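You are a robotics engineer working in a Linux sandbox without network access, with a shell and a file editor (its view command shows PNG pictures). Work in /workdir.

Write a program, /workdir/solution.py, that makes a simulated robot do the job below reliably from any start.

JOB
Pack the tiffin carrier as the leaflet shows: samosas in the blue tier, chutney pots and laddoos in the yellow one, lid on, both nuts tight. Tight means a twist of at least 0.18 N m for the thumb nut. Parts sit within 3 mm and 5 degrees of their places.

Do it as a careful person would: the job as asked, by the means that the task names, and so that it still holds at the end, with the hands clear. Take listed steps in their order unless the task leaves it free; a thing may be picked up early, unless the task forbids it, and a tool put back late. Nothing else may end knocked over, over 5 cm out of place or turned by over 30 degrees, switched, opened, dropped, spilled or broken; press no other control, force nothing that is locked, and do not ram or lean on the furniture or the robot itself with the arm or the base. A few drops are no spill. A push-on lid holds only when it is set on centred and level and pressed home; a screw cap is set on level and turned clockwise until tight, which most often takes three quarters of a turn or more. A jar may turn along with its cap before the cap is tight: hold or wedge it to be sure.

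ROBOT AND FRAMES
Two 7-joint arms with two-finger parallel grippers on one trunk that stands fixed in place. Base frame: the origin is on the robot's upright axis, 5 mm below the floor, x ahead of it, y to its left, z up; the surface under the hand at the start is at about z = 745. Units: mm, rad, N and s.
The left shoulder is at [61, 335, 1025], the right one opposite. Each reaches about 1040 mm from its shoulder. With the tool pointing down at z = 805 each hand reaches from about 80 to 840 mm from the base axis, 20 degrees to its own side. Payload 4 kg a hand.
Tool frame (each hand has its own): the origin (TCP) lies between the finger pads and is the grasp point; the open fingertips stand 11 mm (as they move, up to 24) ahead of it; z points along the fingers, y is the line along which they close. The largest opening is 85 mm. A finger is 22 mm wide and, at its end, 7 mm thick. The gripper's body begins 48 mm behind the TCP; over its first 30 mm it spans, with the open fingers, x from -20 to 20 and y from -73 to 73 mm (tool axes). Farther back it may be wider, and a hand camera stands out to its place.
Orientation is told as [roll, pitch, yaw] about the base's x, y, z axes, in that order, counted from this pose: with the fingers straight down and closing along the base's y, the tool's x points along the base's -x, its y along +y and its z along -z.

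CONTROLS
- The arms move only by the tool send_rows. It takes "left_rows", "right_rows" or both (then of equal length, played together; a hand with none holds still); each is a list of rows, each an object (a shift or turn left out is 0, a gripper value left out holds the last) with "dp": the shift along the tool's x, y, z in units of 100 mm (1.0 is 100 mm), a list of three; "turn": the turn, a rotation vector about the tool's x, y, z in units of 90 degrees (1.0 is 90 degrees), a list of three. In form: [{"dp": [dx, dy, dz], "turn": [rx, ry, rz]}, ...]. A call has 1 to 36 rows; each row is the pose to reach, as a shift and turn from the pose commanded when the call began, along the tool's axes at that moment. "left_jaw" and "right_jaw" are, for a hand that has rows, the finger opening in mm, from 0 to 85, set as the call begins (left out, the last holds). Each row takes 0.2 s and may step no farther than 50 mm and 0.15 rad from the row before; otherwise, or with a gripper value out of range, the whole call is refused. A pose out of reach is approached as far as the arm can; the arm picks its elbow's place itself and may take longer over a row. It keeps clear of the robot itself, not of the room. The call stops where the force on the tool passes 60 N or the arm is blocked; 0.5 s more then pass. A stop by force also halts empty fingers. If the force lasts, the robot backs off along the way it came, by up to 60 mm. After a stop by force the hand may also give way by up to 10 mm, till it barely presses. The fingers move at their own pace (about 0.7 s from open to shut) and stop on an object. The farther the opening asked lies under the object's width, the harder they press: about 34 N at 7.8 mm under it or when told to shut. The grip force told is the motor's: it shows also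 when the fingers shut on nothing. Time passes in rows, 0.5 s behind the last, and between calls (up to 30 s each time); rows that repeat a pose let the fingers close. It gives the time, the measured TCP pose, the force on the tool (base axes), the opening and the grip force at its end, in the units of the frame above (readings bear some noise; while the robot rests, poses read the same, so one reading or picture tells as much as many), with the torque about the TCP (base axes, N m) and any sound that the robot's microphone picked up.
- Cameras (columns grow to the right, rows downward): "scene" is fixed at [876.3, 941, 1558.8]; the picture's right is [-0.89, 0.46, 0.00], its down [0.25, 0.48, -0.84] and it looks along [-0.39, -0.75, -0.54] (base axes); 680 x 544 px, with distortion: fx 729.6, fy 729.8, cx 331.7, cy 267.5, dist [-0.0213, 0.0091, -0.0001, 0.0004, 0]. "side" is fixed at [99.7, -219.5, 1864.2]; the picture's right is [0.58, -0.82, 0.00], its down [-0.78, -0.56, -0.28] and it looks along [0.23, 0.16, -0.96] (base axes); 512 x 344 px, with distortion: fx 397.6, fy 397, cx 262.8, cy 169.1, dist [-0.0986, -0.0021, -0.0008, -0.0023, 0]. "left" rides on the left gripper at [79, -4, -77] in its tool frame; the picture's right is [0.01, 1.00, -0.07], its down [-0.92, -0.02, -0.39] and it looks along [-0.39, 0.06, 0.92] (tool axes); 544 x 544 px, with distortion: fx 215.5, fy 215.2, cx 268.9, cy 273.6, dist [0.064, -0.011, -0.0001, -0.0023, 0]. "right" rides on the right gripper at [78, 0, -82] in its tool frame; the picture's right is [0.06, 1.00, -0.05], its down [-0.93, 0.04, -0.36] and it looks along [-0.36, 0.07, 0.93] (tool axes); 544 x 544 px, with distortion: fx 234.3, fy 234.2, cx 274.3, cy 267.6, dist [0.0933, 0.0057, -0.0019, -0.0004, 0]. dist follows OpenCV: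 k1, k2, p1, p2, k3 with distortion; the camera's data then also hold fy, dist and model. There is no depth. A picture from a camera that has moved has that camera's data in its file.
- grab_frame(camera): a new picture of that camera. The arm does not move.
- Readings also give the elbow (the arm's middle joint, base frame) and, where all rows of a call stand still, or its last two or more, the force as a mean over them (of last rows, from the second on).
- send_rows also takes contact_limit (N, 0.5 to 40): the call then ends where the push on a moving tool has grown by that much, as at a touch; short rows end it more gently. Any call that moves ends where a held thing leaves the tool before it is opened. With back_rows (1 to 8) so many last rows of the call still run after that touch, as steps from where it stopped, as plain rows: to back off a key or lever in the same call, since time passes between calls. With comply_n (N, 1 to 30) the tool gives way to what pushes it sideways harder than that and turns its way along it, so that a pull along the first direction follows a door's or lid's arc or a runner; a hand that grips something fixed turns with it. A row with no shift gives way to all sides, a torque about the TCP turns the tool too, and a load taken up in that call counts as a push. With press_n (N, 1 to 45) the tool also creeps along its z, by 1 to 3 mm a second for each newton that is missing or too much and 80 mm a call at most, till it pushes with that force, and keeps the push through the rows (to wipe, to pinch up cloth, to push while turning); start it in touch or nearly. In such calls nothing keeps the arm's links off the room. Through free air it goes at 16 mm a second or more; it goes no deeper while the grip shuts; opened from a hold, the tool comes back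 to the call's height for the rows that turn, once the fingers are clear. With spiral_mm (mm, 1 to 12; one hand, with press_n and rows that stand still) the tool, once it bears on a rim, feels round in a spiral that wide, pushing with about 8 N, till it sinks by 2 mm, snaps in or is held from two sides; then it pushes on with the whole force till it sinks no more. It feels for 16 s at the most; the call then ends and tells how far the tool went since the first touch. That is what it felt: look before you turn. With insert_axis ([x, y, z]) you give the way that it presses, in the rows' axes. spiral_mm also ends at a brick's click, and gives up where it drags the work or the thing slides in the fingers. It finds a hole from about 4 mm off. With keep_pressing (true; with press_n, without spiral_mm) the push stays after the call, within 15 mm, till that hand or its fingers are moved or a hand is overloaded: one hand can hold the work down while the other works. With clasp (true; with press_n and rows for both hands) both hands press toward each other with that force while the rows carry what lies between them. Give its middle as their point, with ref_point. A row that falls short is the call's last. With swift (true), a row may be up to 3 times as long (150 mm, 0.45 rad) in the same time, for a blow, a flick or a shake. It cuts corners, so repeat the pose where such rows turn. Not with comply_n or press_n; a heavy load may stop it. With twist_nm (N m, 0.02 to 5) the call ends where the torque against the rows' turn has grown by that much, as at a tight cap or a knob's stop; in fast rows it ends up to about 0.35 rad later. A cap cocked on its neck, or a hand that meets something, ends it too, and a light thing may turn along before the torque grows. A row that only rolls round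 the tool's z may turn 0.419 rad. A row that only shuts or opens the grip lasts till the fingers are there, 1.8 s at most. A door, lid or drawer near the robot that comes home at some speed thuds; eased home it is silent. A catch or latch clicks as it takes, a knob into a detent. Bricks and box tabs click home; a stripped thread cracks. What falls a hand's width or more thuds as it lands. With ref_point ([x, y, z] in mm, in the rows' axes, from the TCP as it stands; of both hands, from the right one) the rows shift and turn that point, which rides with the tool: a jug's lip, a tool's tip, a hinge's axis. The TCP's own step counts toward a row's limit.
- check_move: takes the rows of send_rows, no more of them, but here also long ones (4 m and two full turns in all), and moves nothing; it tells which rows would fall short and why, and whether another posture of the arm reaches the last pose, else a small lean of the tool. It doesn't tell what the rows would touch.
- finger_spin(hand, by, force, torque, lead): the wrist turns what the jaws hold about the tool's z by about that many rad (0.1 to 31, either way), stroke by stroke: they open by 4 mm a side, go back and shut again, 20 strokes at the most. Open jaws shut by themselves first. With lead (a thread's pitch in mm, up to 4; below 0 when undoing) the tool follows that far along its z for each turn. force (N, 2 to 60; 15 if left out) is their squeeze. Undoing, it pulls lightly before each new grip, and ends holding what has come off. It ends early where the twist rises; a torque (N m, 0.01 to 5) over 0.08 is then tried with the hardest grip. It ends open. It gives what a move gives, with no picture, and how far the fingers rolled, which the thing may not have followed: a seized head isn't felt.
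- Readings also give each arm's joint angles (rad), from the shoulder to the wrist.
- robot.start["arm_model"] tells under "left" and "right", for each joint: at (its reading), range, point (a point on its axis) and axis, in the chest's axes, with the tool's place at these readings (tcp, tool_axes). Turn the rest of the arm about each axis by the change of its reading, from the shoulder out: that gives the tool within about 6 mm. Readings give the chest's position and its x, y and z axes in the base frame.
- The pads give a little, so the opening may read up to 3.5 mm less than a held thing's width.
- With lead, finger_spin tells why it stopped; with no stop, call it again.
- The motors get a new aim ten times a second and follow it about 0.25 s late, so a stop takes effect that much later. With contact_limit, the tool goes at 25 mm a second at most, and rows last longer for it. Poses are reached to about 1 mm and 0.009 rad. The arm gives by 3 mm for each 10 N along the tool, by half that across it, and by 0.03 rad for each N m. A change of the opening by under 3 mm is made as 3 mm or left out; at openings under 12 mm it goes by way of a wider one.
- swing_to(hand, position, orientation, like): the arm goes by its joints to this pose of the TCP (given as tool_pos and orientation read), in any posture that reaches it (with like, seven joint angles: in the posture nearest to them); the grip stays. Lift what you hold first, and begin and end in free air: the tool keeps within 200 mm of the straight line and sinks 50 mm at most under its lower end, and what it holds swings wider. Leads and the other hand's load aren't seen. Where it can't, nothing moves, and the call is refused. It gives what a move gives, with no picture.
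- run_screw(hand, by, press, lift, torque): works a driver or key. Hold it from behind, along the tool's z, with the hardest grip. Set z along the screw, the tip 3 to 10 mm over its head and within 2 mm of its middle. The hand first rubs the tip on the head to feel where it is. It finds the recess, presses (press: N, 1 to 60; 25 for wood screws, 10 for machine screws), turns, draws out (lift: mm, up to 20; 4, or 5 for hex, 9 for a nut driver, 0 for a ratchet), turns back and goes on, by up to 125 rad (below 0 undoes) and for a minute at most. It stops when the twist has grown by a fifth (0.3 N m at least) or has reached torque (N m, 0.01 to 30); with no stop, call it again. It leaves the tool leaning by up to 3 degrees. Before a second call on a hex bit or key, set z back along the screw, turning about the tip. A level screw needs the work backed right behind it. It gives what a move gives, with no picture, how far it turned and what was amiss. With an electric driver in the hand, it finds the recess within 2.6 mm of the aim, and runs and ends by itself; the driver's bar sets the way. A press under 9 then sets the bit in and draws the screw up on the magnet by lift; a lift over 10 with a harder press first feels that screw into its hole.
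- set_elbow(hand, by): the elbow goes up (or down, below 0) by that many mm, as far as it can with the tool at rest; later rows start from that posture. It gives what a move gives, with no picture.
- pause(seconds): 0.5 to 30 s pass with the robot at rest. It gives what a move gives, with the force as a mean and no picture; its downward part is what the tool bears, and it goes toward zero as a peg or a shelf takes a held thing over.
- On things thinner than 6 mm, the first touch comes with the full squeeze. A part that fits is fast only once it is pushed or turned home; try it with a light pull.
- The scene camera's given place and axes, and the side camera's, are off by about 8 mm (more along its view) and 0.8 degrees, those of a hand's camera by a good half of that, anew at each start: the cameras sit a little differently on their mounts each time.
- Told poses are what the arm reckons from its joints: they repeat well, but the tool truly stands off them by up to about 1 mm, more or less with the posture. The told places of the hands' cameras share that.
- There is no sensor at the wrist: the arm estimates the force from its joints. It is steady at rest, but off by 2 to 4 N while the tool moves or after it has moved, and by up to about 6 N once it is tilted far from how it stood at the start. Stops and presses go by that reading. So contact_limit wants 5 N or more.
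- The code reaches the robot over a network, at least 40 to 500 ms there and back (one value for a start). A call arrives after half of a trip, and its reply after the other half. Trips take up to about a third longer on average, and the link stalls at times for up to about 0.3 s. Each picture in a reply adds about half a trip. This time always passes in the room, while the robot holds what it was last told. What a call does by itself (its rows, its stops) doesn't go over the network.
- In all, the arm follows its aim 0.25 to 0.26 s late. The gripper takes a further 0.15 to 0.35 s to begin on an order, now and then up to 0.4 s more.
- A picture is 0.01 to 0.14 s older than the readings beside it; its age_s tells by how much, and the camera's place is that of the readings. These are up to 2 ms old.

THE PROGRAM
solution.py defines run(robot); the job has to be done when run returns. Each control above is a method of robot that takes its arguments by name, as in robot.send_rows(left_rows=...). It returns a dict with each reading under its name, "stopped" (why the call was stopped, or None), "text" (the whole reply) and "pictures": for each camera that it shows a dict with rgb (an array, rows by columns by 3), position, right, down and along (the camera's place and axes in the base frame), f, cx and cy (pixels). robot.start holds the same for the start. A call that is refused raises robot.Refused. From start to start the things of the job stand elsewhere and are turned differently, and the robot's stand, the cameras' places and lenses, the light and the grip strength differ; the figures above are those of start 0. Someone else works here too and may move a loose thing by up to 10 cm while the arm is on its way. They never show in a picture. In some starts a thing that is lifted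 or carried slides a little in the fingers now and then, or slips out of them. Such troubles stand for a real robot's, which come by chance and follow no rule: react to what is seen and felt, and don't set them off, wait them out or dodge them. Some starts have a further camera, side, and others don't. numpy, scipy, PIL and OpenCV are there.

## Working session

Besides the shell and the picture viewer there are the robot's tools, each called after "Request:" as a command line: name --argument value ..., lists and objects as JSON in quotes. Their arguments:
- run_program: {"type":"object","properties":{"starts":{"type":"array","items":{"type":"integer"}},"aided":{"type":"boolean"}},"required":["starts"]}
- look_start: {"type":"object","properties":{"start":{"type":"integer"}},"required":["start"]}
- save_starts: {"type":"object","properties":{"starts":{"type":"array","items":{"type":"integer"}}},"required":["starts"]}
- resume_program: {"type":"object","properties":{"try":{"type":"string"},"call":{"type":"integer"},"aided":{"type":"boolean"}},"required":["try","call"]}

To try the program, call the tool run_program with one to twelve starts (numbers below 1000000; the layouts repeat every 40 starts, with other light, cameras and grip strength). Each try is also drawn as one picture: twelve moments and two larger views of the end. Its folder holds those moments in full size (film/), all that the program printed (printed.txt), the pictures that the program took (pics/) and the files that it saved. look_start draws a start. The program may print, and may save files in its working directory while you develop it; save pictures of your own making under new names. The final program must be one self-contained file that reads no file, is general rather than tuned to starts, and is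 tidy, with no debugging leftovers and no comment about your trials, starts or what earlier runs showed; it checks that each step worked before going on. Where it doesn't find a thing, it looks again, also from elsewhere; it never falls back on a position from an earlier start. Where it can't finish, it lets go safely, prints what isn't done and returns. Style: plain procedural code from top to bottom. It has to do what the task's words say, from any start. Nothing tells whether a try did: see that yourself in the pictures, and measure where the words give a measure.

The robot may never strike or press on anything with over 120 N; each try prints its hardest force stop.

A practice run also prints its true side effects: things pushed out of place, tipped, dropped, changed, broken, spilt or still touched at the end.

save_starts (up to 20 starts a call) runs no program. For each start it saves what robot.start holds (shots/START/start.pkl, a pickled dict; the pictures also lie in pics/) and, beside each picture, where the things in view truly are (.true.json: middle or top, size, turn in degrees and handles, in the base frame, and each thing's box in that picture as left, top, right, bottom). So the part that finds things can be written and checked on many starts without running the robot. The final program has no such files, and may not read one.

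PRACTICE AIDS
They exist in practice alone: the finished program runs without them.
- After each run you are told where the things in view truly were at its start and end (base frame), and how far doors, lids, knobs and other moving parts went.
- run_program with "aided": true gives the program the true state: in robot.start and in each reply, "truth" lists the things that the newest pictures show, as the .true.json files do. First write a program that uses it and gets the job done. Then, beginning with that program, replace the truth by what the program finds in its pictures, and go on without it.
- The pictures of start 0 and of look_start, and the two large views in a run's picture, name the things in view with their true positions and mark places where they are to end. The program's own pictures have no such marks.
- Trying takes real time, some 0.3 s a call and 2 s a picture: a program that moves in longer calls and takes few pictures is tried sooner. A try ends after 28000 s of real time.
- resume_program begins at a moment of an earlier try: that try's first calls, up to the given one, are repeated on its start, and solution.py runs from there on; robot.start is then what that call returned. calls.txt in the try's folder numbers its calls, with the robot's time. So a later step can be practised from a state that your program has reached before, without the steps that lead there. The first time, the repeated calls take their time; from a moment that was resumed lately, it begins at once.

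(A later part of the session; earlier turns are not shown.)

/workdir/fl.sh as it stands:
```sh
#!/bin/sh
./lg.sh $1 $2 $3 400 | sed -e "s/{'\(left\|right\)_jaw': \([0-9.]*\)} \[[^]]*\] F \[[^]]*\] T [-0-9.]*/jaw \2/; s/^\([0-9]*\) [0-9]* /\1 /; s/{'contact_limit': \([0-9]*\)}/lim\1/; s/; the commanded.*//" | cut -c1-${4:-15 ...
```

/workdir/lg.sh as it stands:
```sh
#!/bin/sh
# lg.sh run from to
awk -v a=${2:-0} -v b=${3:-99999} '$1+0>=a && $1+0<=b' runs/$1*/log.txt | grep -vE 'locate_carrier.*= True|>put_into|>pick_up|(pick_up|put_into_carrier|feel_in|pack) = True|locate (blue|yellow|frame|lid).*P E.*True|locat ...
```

```bash
cd /workdir && ./fl.sh 019_start1 0 99999 170 | head -150
```

```text
8 p3 . l jaw 50.0 w 50.4 0.1 
27 p12 . r jaw 50.0 w 50.4 0.1 
38 p18 first_look = None scale 1.043 board 755.6
blue[701.1 -449.8 755.2] y3.9 t0.0 s0.74 E[1.1 0.2 -1.1 -0.1 0. ]
yellow[669.2 224. 756.4] y176.2 t0.0 s0.69 E[-0.8 -0. 0.2 0.2 0. ]
lid[477.9 -337. 755. ] y21.0 t0.0 s0.81 E[-0.1 1. -0.7 -0. 0. ]
frame[644.8 -98.7 756. ] y95.1 t0.0 s0.68 E[-0.2 0.3 0.1 0.1 0. ]
samosa[483.5 -31.9 755.8] y69.6 t0.0 s0.95 E[0.3 0.5 -0.4 -0.4 0. ]
samosa[474.3 -128.8 755.9] y118.5 t0.0 s0.94 E[0.5 0.4 -0.3 0.5 0. ]
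samosa[465.7 -210.9 755.8] y68.8 t0.0 s0.93 E[-0.6 0.5 -0.4 -0.2 0. ]
samosa[460.5 81.7 756.2] y89.6 t0.0 s0.93 E[-0.4 0.7 0. 0.6 0. ]
nut[526.7 48. 755.5] y1.1 t0.0 s0.87 E[-0.3 0. -0.2 0. 0. ]
laddoo[428.5 275.9 755.5] y-21.5 t0.0 s0.84 E[0.5 -0.1 -0.4 0. 0. ]
nut[750.2 -80.8 755.4] y26.3 t0.0 s0.84 E[-0.8 0.2 -0.3 0. 0. ]
pot[554.1 135.1 755.7] y-3.3 t0.0 s0.80 E[0.1 0.1 0.1 0. 0. ]
pot[430.8 180.2 755.5] y-4.5 t0.0 s0.78 E[-0.2 0.2 -0.2 0. 0. ]
laddoo[526.2 326.4 747.2] y2.5 t0.0 s0.78 E[0.2 0.4 -1.7 0. 0. ]
38 p18 plan samosa[483.5 -31.9 755.8] y69.6 t0.0 s0.95 E[0.3 0.5 -0.4 -0.4 0. ] [8] = way(right c14 samosa lean0.00 to board[492. 158. 755.6]) 
42 p20 locate samosa[484.1 -31.8 755.2] y69.6 t0.0 s0.95 E[0.9 0.7 -1. -0.4 0. ] [2] = True 
44 p20 . r lim6 [485.8, -25.6, 784.2] F [0.0, -1.2, 1.1] T 0.09 w 59.1 0.1 
64 p20 close_gently right 46.117382877677194 = True 1.10 1.7
66 p21 fit_in_hand right [1] = True samosa[484. -31.5 785. ] y68.9 t0.1 s0.85 E[-0.2 0.9 -1.2 -1.1 0. ] in[-0.4 -5.3 29.4]
66 p21 >set_down way(right c14 samosa lean0.00 to board[492. 158. 755.6])
68 p22 fit_in_hand right [1] = True samosa[491.6 157.8 800.4] y68.3 t0.1 s0.86 E[0.4 1.3 -0.8 -1.7 0. ] in[-0.9 -5.2 29.5]
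69 p23 fit_in_hand right [1] = True samosa[491.5 158. 800.4] y68.2 t0.1 s0.86 E[0.3 1.4 -0.8 -1.8 0. ] in[-0.8 -5.1 29.5]
70 p23 . r lim7 [492.8, 163.1, 788.9] F [0.1, -1.6, 1.7] T 0.0 w 44.1 1.4 
71 p23 . r lim5 [492.5, 163.2, 785.4] F [-0.2, -0.8, 0.6] T 0.1 w 44.1 1.7 
77 p25 locate samosa[491.3 157.8 755.1] y69.9 t0.0 s0.95 E[0.1 0.3 -1.1 -0.1 0. ] [2] = True 
77 p25 set_down = True 
77 p25 plan frame[644.8 -98.7 756. ] y95.1 t0.0 s0.68 E[-0.2 0.3 0.1 0.1 0. ] [1] = way(right c16 frame lean0.00 to board[588. -34. 755.6]) 
83 p28 locate frame[645.1 -98.9 755.9] y95.2 t0.0 s0.78 E[0.1 0.1 -0. 0.2 0. ] [3] = True 
85 p28 . r lim6 [652.8, -188.0, 833.8] F [0.6, -1.1, 1.0] T -0.01 w 32.5 0.0 
87 p28 >set_down way(right c16 frame lean0.00 to board[588. -34. 755.6])
89 p29 fit_in_hand right [1] = True frame[587.2 -35.4 799.3] y95.8 t1.0 s0.69 E[0.4 0.5 0.4 0.8 1. ] in[0.8 -89.2 77.9]
90 p29 . r lim7 [593.9, -124.6, 835.7] F [0.3, -0.8, -5.5] T 0.07 w 5.9 72.8 
91 p29 . r lim5 [593.9, -124.7, 833.7] F [0.8, -1.5, -1.6] T 0.05 w 5.9 72.3 
97 p31 locate frame[586.8 -35.1 755.9] y94.7 t0.0 s0.79 E[-0.2 -0.1 0. -0.3 0. ] [2] = True 
97 p31 set_down = True 
97 p31 >pack blue
97 p31 plan blue[701.1 -449.8 755.2] y3.9 t0.0 s0.74 E[1.1 0.2 -1.1 -0.1 0. ] [1] = way(right c19 cross lean0.00 to frame[586.8 -35.1 763.4]) 
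107 p36 locate blue[700.5 -449.3 755.9] y3.8 t0.0 s0.79 E[0.5 0.7 -0.3 -0.2 0. ] [3] = True 
109 p36 . r lim6 [700.0, -449.8, 785.9] F [0.0, -0.9, 1.5] T 0.06 w 36.0 0.1 
113 p37 fit_in_hand right [1] = True blue[685.4 -117.1 898.3] y94.8 t0.1 s0.82 E[0.4 0.9 0. -0.2 0. ] in[0. 0.7 30.4]
114 p37 >feel_in way(right c19 cross lean0.00 to frame[587.1 -34.7 763.5]) [586.6 -35.3 793.9] 73.24525515866377
115 p37 settle right [586.6 -35.3 871.2] 86.0 = None e[-0.2 -0.1 -0.1] [0.5 2.6 0. ]
116 p37 . r lim5 [586.2, -35.2, 862.0] F [0.2, -1.8, -2.5] T 0.05 w 25.5 74.1 
117 p37 . r lim9 [585.7, -35.6, 797.8] F [0.3, -0.2, -3.5] T 0.11 w 25.5 73.7 
118 p37 . r lim6 [586.1, -35.3, 794.4] F [0.5, -1.1, -1.9] T 0.05 w 25.5 73.2 STOP 7 (right hand): contact
124 p39 locate blue[586.7 -34.4 763.7] y94.7 t0.0 s0.80 E[0.7 0.6 -0.5 -0.3 0. ] [2] = True 
124 p39 inspect right blue = None [-0.3 -0.2 0.4]P REL aim[0.3 0.5 -0.6] fall[0. -0.4 0.2]
124 p39 >pack samosa
124 p39 plan samosa[474.3 -128.8 755.9] y118.5 t0.0 s0.94 E[0.5 0.4 -0.3 0.5 0. ] [4] = way(right c56 samosa lean0.00 to blue[620.3 -62.9 768. ]) 
128 p41 locate samosa[474. -128.9 755.3] y118.4 t0.0 s0.95 E[0.2 0.3 -0.9 0.4 0. ] [2] = True 
130 p41 . r lim6 [471.6, -123.0, 783.1] F [0.3, -1.0, 0.8] T 0.06 w 58.8 0.1 
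145 p41 close_gently right 46.117382877677194 = True 0.85 0.8
147 p42 fit_in_hand right [1] = True samosa[473.9 -128.8 784.9] y119.5 t0.3 s0.94 E[-0. -0.6 -0.3 0.5 0. ] in[-0.7 6.3 28.2]
152 p45 fit_in_hand right [1] = True samosa[555.4 -108.3 900.8] y-159.3 t0.2 s0.96 E[0.8 0.6 -1.4 0.7 0. ] in[-0.5 6.8 28.2]
152 p45 fit_in_hand right [2] = True samosa[555.4 -108.3 900.7] y-159.4 t0.2 s0.97 E[0.9 0.7 -1.5 0.6 0. ] in[-0.5 6.9 28.3]
154 p46 fit_in_hand right [1] = True samosa[619.9 -62.8 792.6] y-160.4 t0.2 s0.95 E[0.4 0.3 -0.6 0.6 0. ] in[-0.8 6.4 28.3]
158 p46 settle right [614.1 -64.2 814.8] 20 = None e[-0.2 0. 0.2] [2.5 -1.2 1.3]
159 p46 . r lim5 [614.2, -64.3, 803.6] F [0.7, -0.1, 0.1] T 0.14 w 45.1 0.3 
165 p48 locate samosa[619.8 -63.4 767. ] y-160.9 t0.0 s0.93 E[0.2 0.7 -1.2 0.1 0. ] [2] = True 
165 p48 inspect right samosa = None [-0.3 -0.4 -0.9]P REL aim[0.2 -0.3 -7.5] fall[-0.2 0.9 8.3]
165 p48 plan samosa[460.5 81.7 756.2] y89.6 t0.0 s0.93 E[-0.4 0.7 0. 0.6 0. ] [3] = way(right c45 samosa lean0.00 to blue[615.2 -1.1 767.9]) 
169 p50 locate samosa[460.4 82. 755.5] y89.5 t0.0 s0.96 E[-0.6 1. -0.7 0.5 0. ] [2] = True 
171 p50 . r lim6 [455.4, 79.9, 784.0] F [-1.0, -0.1, 1.0] T 0.1 w 59.1 0.1 
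186 p50 close_gently right 46.117382877677194 = True 0.85 1.0
188 p51 fit_in_hand right [1] = True samosa[461.8 81.9 785. ] y88.5 t0.2 s0.93 E[-0.1 -0.1 -0.2 -1.5 1. ] in[1.2 -6.2 28.9]
193 p54 fit_in_hand right [1] = True samosa[651.9 3.2 899.7] y48.4 t0.2 s0.62 E[-1.1 0.6 -0.5 -1.6 1. ] in[0.7 -5.2 28.9]
193 p54 fit_in_hand right [2] = True samosa[652.4 3. 899.7] y48.1 t0.2 s0.77 E[-0.6 0.4 -0.5 -1.9 1. ] in[0.8 -5.7 28.9]
195 p55 fit_in_hand right [1] = True samosa[615.1 -1.2 793.1] y49.6 t0.1 s0.96 E[-0.8 0.3 -0.1 -1.4 1. ] in[1.4 -6. 28.9]
198 p55 settle right [609.1 1.5 814.9] 20 = None e[0.2 -0.1 -0.3] [-0.1 -0. -0.8]
199 p55 . r lim5 [608.9, 1.0, 804.3] F [0.3, -0.7, -0.1] T 0.06 w 45.1 0.2 
205 p57 locate samosa[619.4 -63.1 767.5] y-160.9 t0.0 s0.90P E[-0.2 1. -0.7 0.1 0. ] [2] = True 
205 p57 locate samosa[614. 0.2 767.7] y51.7 t0.0 s0.90 E[0.2 0.7 -0.5 -0.3 0. ] [2] = True 
205 p57 inspect right samosa = None [-0.2 -0.3 -0.6]P [0.3 1.3 -0.4]P REL aim[0.4 0. -7.3] fall[-1.4 0.9 7.7]
205 p57 plan samosa[465.7 -210.9 755.8] y68.8 t0.0 s0.93 E[-0.6 0.5 -0.4 -0.2 0. ] [2] = way(right c56 samosa lean0.00 to blue[557.7 -68. 768.1]) 
209 p59 locate samosa[465.4 -211. 755.5] y68.8 t0.0 s0.94 E[-0.9 0.4 -0.7 -0.2 0. ] [2] = True 
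211 p59 . r lim6 [459.5, -211.5, 783.2] F [-0.7, -1.0, 0.1] T 0.02 w 59.1 0.1 
231 p59 close_gently right 46.117382877677194 = True 1.10 1.9
233 p60 fit_in_hand right [1] = True samosa[465.3 -211.1 785.4] y68.1 t0.2 s0.89 E[-1. 0.3 -0.8 -0.9 0. ] in[0.8 -5.8 28. ]
238 p63 fit_in_hand right [1] = True samosa[510.2 -77.8 900.9] y-131.6 t0.2 s0.84 E[0.3 -0.3 -0.3 -0.6 0. ] in[1.5 -5.7 28. ]
238 p63 fit_in_hand right [2] = True samosa[510.1 -77.8 900.9] y-131.7 t0.2 s0.83 E[0.2 -0.3 -0.3 -0.7 0. ] in[1.4 -5.8 28. ]
240 p64 fit_in_hand right [1] = True samosa[558.9 -68.8 792.8] y-130.6 t0.2 s0.88 E[0.8 -0.3 -0.4 -1.6 0. ] in[1. -5.1 28. ]
243 p64 settle right [563.1 -70.2 815.8] 20 = None e[0.1 -0.2 0.5] [2. -0.3 0.4]
244 p64 . r lim5 [563.9, -70.1, 804.0] F [-0.8, -0.7, 0.5] T 0.09 w 43.8 1.4 
250 p66 locate samosa[620.6 -63.3 766.5] y-160.3 t0.0 s0.93P E[0.1 0.7 -1.7 -0.3 0. ] [2] = True 
250 p66 locate samosa[558.9 -67.2 766.9] y-130.4 t0.0 s0.95 E[-0.2 0.3 -1.3 -0.4 0. ] [2] = True 
250 p66 locate samosa[614.2 0. 766.8] y51.5 t0.0 s0.92P E[0.4 0.6 -1.4 -0.5 0. ] [2] = True 
250 p66 inspect right samosa = None [0.5 0.3 -1.2]P [-1.4 -0.1 -0.8]P [0.4 1.4 -0.9]P REL aim[0.2 1.1 -8.3] fall[1. -0.4 9.1]
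250 p66 plan samosa[491.3 157.8 755.1] y69.9 t0.0 s0.95 E[0.1 0.3 -1.1 -0.1 0. ] [1] = way(right c59 samosa lean0.00 to blue[552.9 -6.3 767.7]) 
254 p68 locate samosa[490.7 157.8 755.2] y69.8 t0.0 s0.94 E[-0.5 0.2 -1. -0.2 0. ] [2] = True 
256 p68 . r lim6 [493.0, 163.8, 783.5] F [0.2, -1.5, 0.0] T 0.13 w 59.1 0.0 
271 p68 close_gently right 46.117382877677194 = True 0.85 1.1
273 p69 fit_in_hand right [1] = True samosa[492.4 157.7 785.3] y71.4 t0.3 s0.90 E[1.1 0.1 1.1 1.4 2. ] in[1. 6.2 28.6]
278 p72 fit_in_hand right [1] = True samosa[619. 37.9 901.3] y21.4 t0.2 s0.77 E[-0. -1. 1.1 1.4 2. ] in[0.6 6.3 28.6]
278 p72 fit_in_hand right [2] = True samosa[618.9 38.2 901.2] y21.3 t0.2 s0.85 E[-0.2 -0.7 1. 1.3 2. ] in[0.2 6.3 28.7]
280 p73 fit_in_hand right [1] = True samosa[553.8 -6.1 793.3] y19.5 t0.3 s0.93 E[0.5 0. 0.1 1.5 2. ] in[0.5 6.1 28.7]
285 p73 settle right [558.4 -3.7 818.3] 20 = None e[-0.9 -0. 0.3] [4.6 -0.7 -3.7]
286 p73 . r lim5 [558.4, -3.3, 807.2] F [0.4, -0.9, 0.6] T 0.07 w 45.5 0.1 
292 p75 locate samosa[553.2 -2. 767.6] y19.0 t0.0 s0.86 E[0. 0.2 -0.6 0. 0. ] [2] = True 
292 p75 locate samosa[620.1 -62.9 767. ] y-160.3 t0.0 s0.89P E[0.6 0.1 -1.2 -0.3 0. ] [2] = True 
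292 p75 locate samosa[558.3 -66.9 767.4] y-130.4 t0.0 s0.94P E[0.3 -0.4 -0.8 -0.4 0. ] [2] = True 
292 p75 locate samosa[613.7 0.4 767. ] y51.5 t0.0 s0.90P E[-0.1 -0.1 -1.2 -0.5 0. ] [2] = True 
292 p75 inspect right samosa = None [1.8 -3.4 -0.4]- [0.6 0.4 -1. ]P [-1.3 0.1 -0.6]P [0.4 1.3 -1. ]P REL aim[-0.1 0.5 -10.4] fall[-3.2 1.4 10.9]
292 p75 plan samosa[553.2 -2. 767.6] y19.0 t0.0 s0.86 E[0. 0.2 -0.6 0. 0. ] [1] = None 
292 p75 >nudge samosa[553.2 -2. 767.6] y19.0 t0.0 s0.86 E[0. 0.2 -0.6 0. 0. ] 
299 p76 settle right [558.2 -0.3 815. ] 20 = None e[0. 0.6 -0.2] [-3.8 -1.3 4.5]
300 p76 . r lim5 [558.3, -0.4, 806.6] F [-0.8, 0.2, 0.3] T 0.1 w 46.5 0.1 
335 p76 close_gently right 40.27445654023393 = True 3.60 0.4
344 p78 locate samosa[552.4 -4.6 767.8] y20.3 t0.0 s0.90 E[0.4 0.6 -0.4 0.3 0. ] [2] = True 
344 p78 locate samosa[620.5 -62.7 768. ] y-160.4 t0.0 s0.90P E[-0.1 0.4 -0.2 0.6 0. ] [2] = True 
344 p78 locate samosa[559. -66.4 767.7] y-130.7 t0.0 s0.93P E[0.1 0.2 -0.5 0.3 0. ] [2] = True 
344 p78 locate samosa[614.5 0.5 767.6] y51.4 t0.0 s0.91P E[-0.4 0. -0.6 0.4 0. ] [2] = True 
344 p78 inspect right samosa = None [1.2 -0.2 -0.4]P [0.2 0.3 -0.2]P [-1.6 -0.1 -0.5]P [0.5 1.4 -0.6]P
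344 p78 nudge = True 
344 p78 >pack yellow
344 p78 plan yellow[669.2 224. 756.4] y176.2 t0.0 s0.69 E[-0.8 -0. 0.2 0.2 0. ] [1] = way(left c24 cross lean0.00 to frame[586.8 -34.4 805.1]) 
355 p83 locate yellow[669.4 223.9 756.4] y176.2 t0.0 s0.80 E[-0.6 -0.1 0.1 0.2 0. ] [3] = True 
357 p83 . l lim6 [670.3, 224.6, 786.2] F [-0.3, -0.5, -0.6] T 0.05 w 35.3 0.2 
361 p84 fit_in_hand left [1] = True yellow[492.8 45.1 899.6] y95.1 t0.2 s0.71 E[-0.2 0. 0.4 0.1 0. ] in[0.2 0.1 30.3]
362 p84 >feel_in way(left c24 cross lean0.00 to frame[586.5 -34.6 805. ]) [586.3 -34.3 835.3] 31.718742974692
365 p84 settle left [586.3 -34.3 871. ] 86.0 = None e[0.2 -0.1 0. ] [-1. 0.8 -0.1]
366 p84 . l lim5 [586.8, -34.9, 861.9] F [0.4, 0.6, -3.9] T 0.14 w 25.5 73.8 
367 p84 . l lim9 [586.3, -35.1, 839.4] F [0.1, -0.1, -1.8] T 0.11 w 25.5 73.9 
368 p84 . l lim6 [587.2, -35.0, 836.1] F [0.0, -0.4, 0.9] T 0.14 w 25.5 73.3 
374 p86 locate yellow[586.9 -35.1 805.5] y94.7 t0.0 s0.75 E[-0.1 -0.1 0.3 -0.3 0. ] [2] = True 
374 p86 inspect left yellow = None [-0.4 0.1 0.2]P REL aim[0.2 0.2 -0.5] fall[-0.6 -0.2 0.3]
374 p86 >pack pot
374 p86 plan pot[554.1 135.1 755.7] y-3.3 t0.0 s0.80 E[0.1 0.1 0.1 0. 0. ] [2] = way(left c16 pot lean0.00 to yellow[552.4 -5.8 809.8]) 
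378 p88 locate pot[554.1 135.4 756.2] y-4.6 t0.0 s0.82 E[0.1 0.4 0.6 0. 0. ] [2] = True 
380 p88 . l lim6 [555.3, 135.7, 797.5] F [0.1, -1.5, 0.3] T 0.04 w 56.0 0.1 
415 p88 close_gently left 42.46555391677516 = False 1.85 0.0
417 p88 pick_up = False 
417 p88 plan pot[554.1 135.4 756.2] y-4.6 t0.0 s0.82 E[0.1 0.4 0.6 0. 0. ] [2] = way(left c21 pot lean0.00 to yellow[552.4 -5.8 809.8]) 
421 p90 locate pot[563.4 199.6 755.9] y-4.2 t0.0 s0.75 E[0.4 -0.4 0.2 0. 0. ] [2] = True 
421 p90 pick_up = False 
421 p90 plan pot[563.4 199.6 755.9] y-4.2 t0.0 s0.75 E[0.4 -0.4 0.2 0. 0. ] [2] = way(left c17 pot lean0.00 to yellow[552.4 -5.8 809.8]) 
426 p92 locate pot[563. 199.8 755.6] y-4.4 t0.0 s0.75 E[0. -0.2 -0. 0. 0. ] [2] = True 
428 p92 . l lim6 [563.9, 200.3, 797.1] F [-0.4, -0.3, -0.5] T 0.25 w 56.0 0.1 
433 p92 close_gently left 42.46555391677516 = True 0.35 2.5
435 p93 fit_in_hand left [1] = True pot[563. 199.6 785.5] y-4.3 t0.2 s0.64 E[-1.1 -0.4 -0.1 0. 0. ] in[1.4 0.3 41.6]
440 p96 fit_in_hand left [1] = True pot[573.7 42. 888.1] y120.8 t0.1 s0.73 E[0.7 -0. -0.5 0. 0. ] in[1.4 0.5 41.6]
440 p96 fit_in_hand left [2] = True pot[573.7 42.2 888.1] y120.8 t0.1 s0.81 E[0.7 0.2 -0.5 0. 0. ] in[1.3 0.4 41.6]
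442 p97 fit_in_hand left [1] = True pot[554. -6.1 831. ] y120.9 t0.1 s0.76 E[-0. -0.1 -0.6 0. 0. ] in[1.4 0.4 41.6]
446 p97 settle left [551.7 -4.6 862.9] 20 = None e[-0.2 -0.1 0.3] [-1.8 4.1 -1.9]
447 p97 . l lim5 [552.0, -4.8, 851.5] F [-0.2, 0.1, -0.9] T 0.25 w 42.3 2.1 
453 p99 locate pot[551.8 -5.8 808.6] y124.6 t0.0 s0.60 E[-0.2 0.2 -0. 0. 0. ] [2] = True 
453 p99 inspect left pot = None [0.5 0.5 -1.1]P REL aim[0.3 -0.2 -0.2] fall[-0.8 -0.3 1.3]
453 p99 plan pot[430.8 180.2 755.5] y-4.5 t0.0 s0.78 E[-0.2 0.2 -0.2 0. 0. ] [1] = way(left c17 pot lean0.00 to yellow[621.5 -64.3 809.7]) 
```

```bash
cd /workdir && ./fl.sh 019_start1 453 99999 190 | grep -vE 'fit_in_hand|locate (pot|laddoo|samosa).*True' | head -130
```

```text
453 p99 inspect left pot = None [0.5 0.5 -1.1]P REL aim[0.3 -0.2 -0.2] fall[-0.8 -0.3 1.3]
453 p99 plan pot[430.8 180.2 755.5] y-4.5 t0.0 s0.78 E[-0.2 0.2 -0.2 0. 0. ] [1] = way(left c17 pot lean0.00 to yellow[621.5 -64.3 809.7]) 
459 p101 . l lim6 [431.4, 180.5, 796.0] F [0.3, -0.6, -0.4] T 0.1 w 56.0 0.0 
464 p101 close_gently left 42.46555391677516 = True 0.35 2.2
475 p106 settle left [622.5 -64.3 862.2] 20 = None e[0.2 -0.2 0.4] [-1.5 1.3 7.5]
476 p106 . l lim5 [622.6, -64.3, 851.6] F [0.1, 0.3, -0.8] T 0.18 w 42.7 2.3 
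482 p108 inspect left pot = None [0.3 0.4 -0.9]P [0.5 0.8 -0.2]P REL aim[0. 0.2 -0.7] fall[0.5 0.6 0.9]
482 p108 >pack laddoo
482 p108 plan laddoo[428.5 275.9 755.5] y-21.5 t0.0 s0.84 E[0.5 -0.1 -0.4 0. 0. ] [2] = way(left c12 laddoo lean0.00 to yellow[615.9 -1. 809.8]) 
488 p110 . l lim6 [429.0, 276.2, 786.2] F [0.3, 0.6, -0.2] T 0.12 w 50.4 0.1 
503 p110 close_gently left 36.62262757933189 = True 0.85 1.2
517 p115 settle left [616.3 -1.3 852.9] 20 = None e[-0.4 -0.4 0.6] [-2.8 -0.2 -5.6]
518 p115 . l lim5 [616.2, -1.7, 841.5] F [1.1, -0.4, -0.4] T 0.14 w 36.0 1.6 
524 p117 inspect left laddoo = None [-1.1 -0.3 -1.1]P REL aim[0.6 0.1 -0.1] fall[0.6 0.2 1.2]
524 p117 plan laddoo[526.2 326.4 747.2] y2.5 t0.0 s0.78 E[0.2 0.4 -1.7 0. 0. ] [1] = way(left c14 laddoo lean0.00 to yellow[557.8 -69.1 809.7]) 
530 p119 . l lim6 [525.7, 325.1, 779.2] F [0.2, 0.0, -0.9] T 0.04 w 50.8 0.2 
540 p119 close_gently left 36.62262757933189 = True 0.60 1.8
551 p124 settle left [557.9 -69.5 853.4] 20 = None e[-0.1 0.2 0.2] [-1.3 -1.5 -1.9]
552 p124 . l lim5 [558.7, -69.3, 842.5] F [0.2, 0.5, -1.0] T 0.15 w 36.4 2.0 
558 p126 inspect left laddoo = None [-1.3 -0.5 -1.3]P [-1.3 0.5 -1.4]P REL aim[0.7 -0.5 -0.9] fall[0.6 0. 2.4]
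558 p126 >pack lid
558 p126 plan lid[477.9 -337. 755. ] y21.0 t0.0 s0.81 E[-0.1 1. -0.7 -0. 0. ] [1] = way(right c19 lid lean0.00 to frame[586.9 -35.3 846.2]) 
569 p131 locate lid[478.1 -337.3 755.3] y21.0 t0.0 s0.82 E[0.1 0.7 -0.4 0. 0. ] [3] = True 
571 p131 . r lim6 [478.1, -337.1, 800.3] F [0.3, -1.1, 1.2] T 0.06 w 35.7 0.1 
576 p132 >feel_in way(right c19 lid lean0.00 to frame[586.5 -34.4 846. ]) [585.5 -35.2 891. ] 19.719876388871008
579 p132 settle right [585.5 -35.2 914.7] 86.0 = None e[0. -0.1 0.2] [-0.7 -4.1 -1.3]
580 p132 . r lim5 [585.3, -35.5, 905.4] F [0.3, -0.7, -3.3] T 0.14 w 13.6 74.3 
581 p132 . r lim9 [585.2, -35.5, 895.2] F [0.5, 0.0, -3.4] T 0.09 w 13.6 73.5 
582 p132 . r lim6 [585.7, -35.5, 891.0] F [-0.2, -1.1, -0.2] T 0.08 w 13.6 73.9 
588 p134 locate lid[587. -34.8 845.8] y94.4 t0.0 s0.81 E[1. 0.2 -0.9 0.4 0. ] [2] = True 
588 p134 inspect right lid = None [-0.1 0.4 0.1]P REL aim[0.2 0.4 -0.4] fall[-0.2 0. 0.3]
588 p134 >pack nut
588 p134 plan nut[526.7 48. 755.5] y1.1 t0.0 s0.87 E[-0.3 0. -0.2 0. 0. ] [2] = None 
588 p134 plan nut[526.7 48. 755.5] y1.1 t0.0 s0.87 E[-0.3 0. -0.2 0. 0. ] [8] = way(right c61 nut lean0.40 to board[492. 86. 755.6]) 
592 p136 locate nut[525.8 48.2 757. ] y8.6 t0.0 s0.75 E[-1.2 0.2 1.3 0. 0. ] [2] = True 
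592 p136 pick_up = False 
592 p136 plan nut[525.8 48.2 757. ] y8.6 t0.0 s0.75 E[-1.2 0.2 1.3 0. 0. ] [2] = None 
592 p136 plan nut[525.8 48.2 757. ] y8.6 t0.0 s0.75 E[-1.2 0.2 1.3 0. 0. ] [8] = way(right c69 nut lean0.40 to board[492. 86. 755.6]) 
596 p138 locate nut[526.8 47.6 756.4] y16.3 t2.4 s0.77 E[-0.4 -0.2 0.7 0. 0. ] [2] = True 
596 p138 pick_up = False 
596 p138 plan nut[526.8 47.6 756.4] y16.3 t2.4 s0.77 E[-0.4 -0.2 0.7 0. 0. ] [2] = None 
596 p138 plan nut[526.8 47.6 756.4] y16.3 t2.4 s0.77 E[-0.4 -0.2 0.7 0. 0. ] [8] = way(right c67 nut lean0.44 to board[492. 86. 755.6]) 
600 p140 locate nut[527. 47.9 755.6] y16.9 t0.0 s0.97 E[0. -0.1 -0.1 0. 0. ] [2] = True 
602 p140 . r lim6 [523.0, 56.0, 785.1] F [-1.1, 2.2, 1.8] T -0.02 w 38.5 0.0 
604 p140 >set_down way(right c67 nut lean0.44 to board[492. 86. 755.6])
607 p141 . r lim7 [484.4, 88.4, 790.1] F [-0.3, 0.5, 1.5] T 0.03 w 25.9 28.6 
608 p141 . r lim5 [484.3, 88.2, 786.2] F [-0.3, 0.1, 2.7] T 0.15 w 25.9 28.5 
614 p143 locate nut[492.8 86.2 755.3] y60.8 t0.0 s0.96 E[-0.2 0.2 -0.4 0. 0. ] [2] = True 
614 p143 set_down = True 
614 p143 plan nut[492.8 86.2 755.3] y60.8 t0.0 s0.96 E[-0.2 0.2 -0.4 0. 0. ] [2] = way(right c18 nut lean0.00 to frame[594.2 -123.9 856.3]) 
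618 p145 locate nut[492.8 86.4 755.6] y66.4 t0.0 s0.97 E[-0.2 0.4 -0.1 0. 0. ] [2] = True 
618 p145 pick_up = False 
618 p145 plan nut[492.8 86.4 755.6] y66.4 t0.0 s0.97 E[-0.2 0.4 -0.1 0. 0. ] [2] = way(right c29 nut lean0.00 to frame[594.2 -123.9 856.3]) 
622 p147 locate nut[493. 86.3 755.6] y67.6 t0.0 s0.95 E[-0. 0.3 -0.1 0. 0. ] [2] = True 
624 p147 . r lim6 [493.6, 87.0, 783.7] F [0.1, -0.8, 0.5] T 0.17 w 39.2 0.2 
631 p149 >feel_in way(right c29 nut lean0.00 to frame[594.6 -124.8 855.7]) [593.9 -125.3 883.9] 9.077403417099356
633 p149 settle right [593.9 -125.3 897. ] 0.0 = None e[-0.2 0.4 0.2] [-1. -2. 3.8]
634 p149 . r lim5 [593.4, -125.0, 888.1] F [0.8, -0.5, 0.3] T 0.15 w 25.5 28.6 
635 p149 . r lim6 [593.5, -125.1, 886.8] F [1.1, -0.3, 1.4] T 0.2 w 25.5 28.7 STOP 2 (right hand): contact
638 p149 settle right [593.3 -124.8 897. ] 0.0 = None e[-0.4 -0.1 -0.1] [3. 3. 3.8]
639 p149 . r lim5 [592.5, -125.1, 886.9] F [0.1, -0.5, -1.5] T 0.03 w 25.5 28.0 
640 p149 . r lim6 [593.1, -125.1, 886.9] F [-1.0, -1.3, 4.9] T 0.15 w 25.5 29.1 
644 p149 settle right [594. -126.4 897. ] 0.0 = None e[0.2 0.1 0.3] [2. 2. -3.2]
645 p149 . r lim5 [593.6, -125.9, 893.4] F [-0.7, 0.1, -0.7] T 0.03 w 25.5 28.2 STOP 8 (right hand): contact
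649 p149 settle right [594.7 -124.2 897. ] 0.0 = None e[0.1 0.1 -0.1] [-0. 0. -3.2]
650 p149 . r lim5 [594.7, -124.0, 894.2] F [0.0, -0.6, 0.6] T 0.1 w 25.5 28.6 STOP 7 (right hand): contact
653 p149 settle right [592.3 -125.6 897. ] 0.0 = None e[0.2 0.1 -0.6] [0. -3. 6.8]
654 p149 . r lim5 [592.8, -125.3, 888.3] F [-0.2, 0.5, 0.4] T 0.18 w 25.5 28.4 
655 p149 . r lim6 [592.8, -125.2, 887.0] F [-0.6, -0.2, 1.3] T 0.19 w 25.5 28.6 STOP 6 (right hand): contact
658 p149 settle right [595.4 -126.3 897. ] 0.0 = None e[0.3 -0.1 0.9] [5. 0. 2.8]
659 p149 . r lim5 [596.2, -126.3, 894.5] F [-0.8, -0.4, 0.8] T 0.17 w 25.5 29.0 STOP 9 (right hand): contact
662 p149 settle right [593.4 -123.4 897. ] 0.0 = None e[0.2 0.3 0. ] [-4. -5. -2.2]
663 p149 . r lim5 [593.7, -123.4, 894.5] F [-0.3, -0.6, 1.0] T 0.1 w 25.5 28.2 STOP 7 (right hand): contact
665 p149 settle right [592.9 -127.2 897. ] 0.0 = None e[0.3 -0. 0.1] [0. 4. 2.8]
666 p149 . r lim5 [592.7, -126.9, 887.5] F [0.1, 2.4, -4.6] T 0.08 w 25.5 28.5 
667 p149 . r lim6 [592.7, -127.0, 887.2] F [-0.9, 0.9, 0.2] T 0.13 w 25.5 28.3 STOP 7 (right hand): contact
672 p149 settle right [596. -124.5 897. ] 0.0 = None e[-0.1 -0.2 0.1] [-0. 0. 3.8]
673 p149 . r lim5 [595.4, -124.7, 894.7] F [0.5, 0.4, 0.9] T 0.07 w 25.5 28.5 STOP 7 (right hand): contact
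675 p149 settle right [591.7 -124.4 897. ] 0.0 = None e[0. 0.4 -0.2] [-2. 2. -1.2]
676 p149 . r lim5 [592.1, -123.9, 894.9] F [-1.3, -0.7, -0.1] T 0.09 w 25.5 27.8 STOP 8 (right hand): contact
682 p149 settle right [595. -127.6 897. ] 0.0 = None e[-0.3 -0.4 0.5] [-2. -2. 0.8]
683 p149 . r lim5 [595.0, -127.9, 895.0] F [0.8, -0.7, 1.1] T 0.18 w 25.5 28.0 STOP 8 (right hand): contact
685 p149 settle right [594.7 -122.8 897. ] 0.0 = None e[-0.4 -0. -0.1] [1. -0. 6.8]
686 p149 . r lim5 [594.9, -122.7, 894.7] F [-0.1, -0.6, 0.5] T 0.18 w 25.5 28.6 STOP 7 (right hand): contact
689 p149 settle right [591.5 -126.7 897. ] 0.0 = None e[-0.1 0.3 -0.3] [5. -5. 1.8]
690 p149 . r lim5 [592.0, -126.7, 893.5] F [0.3, -0.9, 0.3] T 0.24 w 25.5 28.0 STOP 7 (right hand): contact
695 p149 settle right [596.7 -125.9 897. ] 0.0 = None e[0.2 -0.2 -0.2] [-4. 2. 5.8]
696 p149 . r lim5 [597.6, -126.0, 894.7] F [-0.2, -0.7, 1.0] T 0.25 w 25.5 28.6 STOP 8 (right hand): contact
697 p149 feel_in = False 
697 p149 put_into_carrier = False 
697 p149 >set_down way(right c29 nut lean0.00 to board[492.8 86.4 755.6])
700 p150 . r lim7 [492.7, 86.3, 788.1] F [-0.2, -0.1, -0.5] T 0.08 w 25.5 29.4 
701 p150 . r lim5 [492.9, 86.5, 784.8] F [-0.5, -0.6, -0.6] T 0.16 w 25.5 28.4 
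707 p152 locate nut[493.1 87.5 756. ] y67.8 t0.0 s0.97 E[0.1 0.5 0.3 0. 0. ] [2] = True 
707 p152 set_down = True 
707 p152 plan nut[493.1 87.5 756. ] y67.8 t0.0 s0.97 E[0.1 0.5 0.3 0. 0. ] [2] = way(left c37 nut lean0.00 to frame[579.8 54. 855.7]) 
712 p154 locate nut[492.9 87.1 755.3] y70.9 t0.0 s0.86 E[-0.1 0.1 -0.4 0. 0. ] [2] = True 
714 p154 . l lim6 [494.2, 87.9, 780.9] F [0.1, -1.1, 0.3] T 0.27 w 38.1 0.0 
721 p156 >feel_in way(left c37 nut lean0.00 to frame[578.4 52.2 856.3]) [578.7 52.4 882. ] 9.077403417099356
726 p156 settle left [578.7 52.4 895.1] 0.0 = None e[-0.3 -0.1 0.4] [3.3 -4.2 -3. ]
727 p156 . l lim5 [579.0, 52.5, 885.5] F [-1.4, -2.2, -2.1] T 0.22 w 25.9 28.0 
728 p156 . l lim6 [578.5, 52.3, 884.2] F [-0.9, -0.3, -0.7] T 0.21 w 25.9 27.9 STOP 7 (left hand): contact
734 p158 locate nut[578.3 52.1 858.9] y-70.2 t0.0 s0.86 E[-0.7 0.1 -0.8 0. 0. ] [2] = True 
734 p158 inspect left nut = None [-0.9 -0.3 2.6]P REL aim[0.7 -0.6 -2.2] fall[0.1 0. -0.4]
734 p158 plan nut[750.2 -80.8 755.4] y26.3 t0.0 s0.84 E[-0.8 0.2 -0.3 0. 0. ] [1] = None 
734 p158 plan nut[750.2 -80.8 755.4] y26.3 t0.0 s0.84 E[-0.8 0.2 -0.3 0. 0. ] [8] = way(right c40 nut lean0.20 to board[500. 142. 755.6]) 
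739 p160 locate nut[750.7 -81.1 754.9] y34.0 t0.0 s0.92 E[-0.3 -0.1 -0.8 0. 0. ] [2] = True 
739 p160 pick_up = False 
739 p160 plan nut[750.7 -81.1 754.9] y34.0 t0.0 s0.92 E[-0.3 -0.1 -0.8 0. 0. ] [1] = None 
739 p160 plan nut[750.7 -81.1 754.9] y34.0 t0.0 s0.92 E[-0.3 -0.1 -0.8 0. 0. ] [8] = way(right c43 nut lean0.20 to board[500. 142. 755.6]) 
743 p162 locate nut[750.6 -81. 755.1] y32.6 t0.0 s0.95 E[-0.4 -0. -0.6 0. 0. ] [2] = True 
745 p162 . r lim6 [745.5, -78.1, 782.7] F [0.1, 0.3, 0.9] T 0.15 w 38.8 0.1 
747 p162 >set_down way(right c43 nut lean0.20 to board[500. 142. 755.6])
750 p163 . r lim7 [494.1, 141.7, 787.9] F [0.3, -0.1, 0.8] T 0.13 w 26.2 33.9 
751 p163 . r lim5 [494.2, 141.4, 783.5] F [1.0, -0.8, 0.3] T 0.18 w 26.2 33.5 
757 p165 locate nut[499.7 143.1 755.2] y74.7 t0.0 s0.97 E[-0.3 0.1 -0.5 0. 0. ] [2] = True 
757 p165 set_down = True 
757 p165 plan nut[499.7 143.1 755.2] y74.7 t0.0 s0.97 E[-0.3 0.1 -0.5 0. 0. ] [1] = way(right c18 nut lean0.00 to frame[591.5 -126. 856.3]) 
761 p167 locate nut[500. 143.2 755.7] y75.1 t0.0 s0.95 E[-0. 0.2 -0. 0. 0. ] [2] = True 
763 p167 . r lim6 [499.6, 144.3, 783.0] F [0.0, -0.7, -0.1] T 0.13 w 39.2 0.0 
770 p169 >feel_in way(right c18 nut lean0.00 to frame[591.3 -126.4 856.1]) [590.6 -126.3 883.8] 9.077403417099356
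774 p169 settle right [590.6 -126.3 896.8] 0.0 = None e[0.1 0.1 0.1] [0.7 2.7 2.2]
775 p169 . r lim5 [590.9, -126.4, 887.9] F [0.0, -0.6, -0.5] T 0.16 w 25.9 34.7 
776 p169 . r lim6 [590.8, -126.2, 886.3] F [0.6, -0.8, 0.2] T 0.11 w 25.9 35.5 STOP 7 (right hand): contact
779 p169 settle right [590. -125.8 896.8] 0.0 = None e[0. 0.4 -0.5] [1.2 1.9 -4.8]
780 p169 . r lim5 [590.7, -125.3, 888.1] F [0.4, -0.9, -0.6] T 0.16 w 25.9 34.5 
781 p169 . r lim6 [589.6, -125.9, 886.3] F [0.5, -1.2, 0.6] T 0.25 w 25.9 34.9 STOP 7 (right hand): contact
783 p169 settle right [590.7 -127.5 896.8] 0.0 = None e[0.1 0.1 0.3] [-0. 0. -1.8]
784 p169 . r lim5 [591.1, -127.4, 893.9] F [-0.1, -1.0, 0.9] T 0.13 w 25.9 34.1 STOP 8 (right hand): contact
789 p169 settle right [591.4 -125.2 896.8] 0.0 = None e[-0. -0.1 0.6] [-0.7 -2.7 -1.8]
```

```bash
cd /workdir && for r in 019_start9 019_start7 015_start4; do echo == $r; ./fl.sh $r 0 99999 170 | grep -B2 -E 'pick_up = False|SHORT' | grep -vE 'fit_in_hand|^--' | head -40; done
```

```text
== 019_start9
55 p26 look_round right [288.9 -413. 745.2] = [3] 
55 p26 locate blue[355.5 -341.7 745.7] y101.6 t0.0 s0.72 E[-0.5 -0.7 0.2 -0.4 0. ] [3] = True 
55 p26 pick_up = False 
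379 p106 plan laddoo[340.5 250.4 744.9] y-5.9 t0.0 s0.88 E[-0.5 1.4 -0. 0. 0. ] [2] = way(left c16 laddoo lean0.00 to yellow[457.4 -95.8 795.9]) 
384 p108 locate laddoo[341. 249.8 745.5] y5.1 t0.0 s0.90 E[0. 0.8 0.6 0. 0. ] [2] = True 
384 p108 pick_up = False 
511 p141 plan nut[369.1 -236.9 744.4] y0.1 t0.0 s0.89 E[-0.9 0.1 -0.8 0. 0. ] [8] = way(right c52 nut lean0.40 to board[345. -262. 744.9]) 
516 p143 locate nut[369.6 -237.1 745.6] y-12.5 t0.0 s0.87 E[-0.4 -0.1 0.4 0. 0. ] [2] = True 
516 p143 pick_up = False 
534 p148 plan nut[345.6 -262.8 745.2] y-17.6 t0.0 s0.87 E[0.6 0.2 0.1 0. 0. ] [2] = way(right c10 nut lean0.00 to frame[446.7 -36. 839.6]) 
538 p150 locate nut[345.1 -262.5 745.2] y-4.9 t0.0 s0.91 E[0.1 0.5 0.1 0. 0. ] [2] = True 
538 p150 pick_up = False 
538 p150 plan nut[345.1 -262.5 745.2] y-4.9 t0.0 s0.91 E[0.1 0.5 0.1 0. 0. ] [2] = way(right c26 nut lean0.00 to frame[446.7 -36. 839.6]) 
542 p152 locate nut[345.3 -262.5 744.9] y-18.5 t0.0 s0.88 E[0.3 0.5 -0.3 0. 0. ] [2] = True 
542 p152 pick_up = False 
542 p152 plan nut[345.3 -262.5 744.9] y-18.5 t0.0 s0.88 E[0.3 0.5 -0.3 0. 0. ] [2] = way(right c32 nut lean0.00 to frame[397.5 -197.1 839.6]) 
546 p154 locate nut[345.1 -262.7 744.3] y-25.1 t0.0 s0.89 E[0.1 0.3 -0.8 0. 0. ] [2] = True 
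546 p154 pick_up = False 
570 p160 plan nut[550.2 -250.9 744.3] y10.5 t0.0 s0.71 E[-0.8 0.1 -0.8 0. 0. ] [1] = way(right c15 nut lean0.00 to frame[397. -197.2 840.3]) 
574 p162 locate nut[550.6 -251. 744.4] y0.7 t0.0 s0.84 E[-0.4 0. -0.8 0. 0. ] [2] = True 
574 p162 pick_up = False 
574 p162 plan nut[550.6 -251. 744.4] y0.7 t0.0 s0.84 E[-0.4 0. -0.8 0. 0. ] [1] = way(right c16 nut lean0.00 to frame[397. -197.2 840.3]) 
578 p164 locate nut[550.5 -251. 744.8] y6.3 t0.0 s0.87 E[-0.5 -0. -0.3 0. 0. ] [2] = True 
578 p164 pick_up = False 
== 019_start7
366 p91 plan laddoo[329.5 120.2 743.2] y-1.2 t0.0 s0.92 E[-0.5 -0.8 0.8 0. 0. ] [2] = way(left c11 laddoo lean0.00 to yellow[505.4 -91.5 795.4]) 
370 p93 locate laddoo[329.5 119.7 743. ] y4.5 t0.0 s0.95 E[-0.5 -1.3 0.7 0. 0. ] [2] = True 
370 p93 pick_up = False 
== 015_start4
243 p73 plan pot[374.1 93.2 745.7] y-2.7 t0.0 s0.85 E[0.1 0.2 0.3 0. 0. ] [2] = way(right c16 pot lean0.00 to yellow[539.1 -145.8 800.4]) 
247 p75 locate pot[374.3 93.3 746.1] y3.2 t0.0 s0.76 E[0.3 0.3 0.7 0. 0. ] [2] = True 
247 p75 pick_up = False 
247 p75 plan pot[374.3 93.3 746.1] y3.2 t0.0 s0.76 E[0.3 0.3 0.7 0. 0. ] [2] = way(right c18 pot lean0.00 to yellow[539.1 -145.8 800.4]) 
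251 p77 locate pot[374.2 93.1 745.9] y-2.5 t0.0 s0.77 E[0.2 0.1 0.5 0. 0. ] [2] = True 
251 p77 pick_up = False 
251 p77 plan pot[374.2 93.1 745.9] y-2.5 t0.0 s0.77 E[0.2 0.1 0.5 0. 0. ] [2] = way(right c20 pot lean0.00 to yellow[451.6 -119.3 800.4]) 
255 p79 locate pot[374. 93.4 745.7] y-8.1 t0.0 s0.81 E[0. 0.4 0.3 0. 0. ] [2] = True 
255 p79 pick_up = False 
404 p116 plan nut[513.7 17.8 745.3] y-8.8 t0.0 s0.94 E[-0.3 -0.2 -0.3 0. 0. ] [2] = way(left c17 nut lean0.00 to frame[452.2 -53.3 848.2]) 
408 p118 locate nut[514. 18.2 746.4] y-16.2 t0.0 s0.83 E[-0. 0.2 0.8 0. 0. ] [2] = True 
408 p118 pick_up = False 
408 p118 plan nut[514. 18.2 746.4] y-16.2 t0.0 s0.83 E[-0. 0.2 0.8 0. 0. ] [2] = way(right c31 nut lean0.00 to frame[539.4 -212.6 848.2]) 
413 p120 locate nut[513.7 17.9 746. ] y-0.0 t0.0 s0.88 E[-0.3 -0.1 0.4 0. 0. ] [2] = True 
413 p120 pick_up = False 
413 p120 plan nut[513.7 17.9 746. ] y-0.0 t0.0 s0.88 E[-0.3 -0.1 0.4 0. 0. ] [2] = way(right c35 nut lean0.00 to frame[539.4 -212.6 848.2]) 
417 p122 locate nut[513.6 17.8 745.5] y-5.6 t0.0 s0.93 E[-0.4 -0.2 -0.1 0. 0. ] [2] = True 
417 p122 pick_up = False 
417 p122 plan nut[513.6 17.8 745.5] y-5.6 t0.0 s0.93 E[-0.4 -0.2 -0.1 0. 0. ] [2] = way(right c29 nut lean0.00 to frame[539.4 -212.6 848.2]) 
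421 p124 locate nut[513.8 17.8 745.7] y9.9 t0.0 s0.91 E[-0.2 -0.2 0.1 0. 0. ] [2] = True 
421 p124 pick_up = False 
421 p124 plan nut[375.3 -277.2 746. ] y3.0 t0.0 s0.83 E[0.3 -0.2 0.4 0. 0. ] [2] = way(right c13 nut lean0.00 to frame[452.2 -53.3 848.2]) 
425 p126 locate nut[375.2 -277.1 746. ] y-7.6 t0.0 s0.97 E[0.2 -0.1 0.4 0. 0. ] [2] = True 
425 p126 pick_up = False 
425 p126 plan nut[375.2 -277.1 746. ] y-7.6 t0.0 s0.97 E[0.2 -0.1 0.4 0. 0. ] [2] = way(right c12 nut lean0.00 to frame[539.4 -212.6 848.2]) 
430 p128 locate nut[375.3 -276.9 746.5] y-18.6 t0.0 s0.97 E[0.3 0.1 0.9 0. 0. ] [2] = True 
430 p128 pick_up = False 
```

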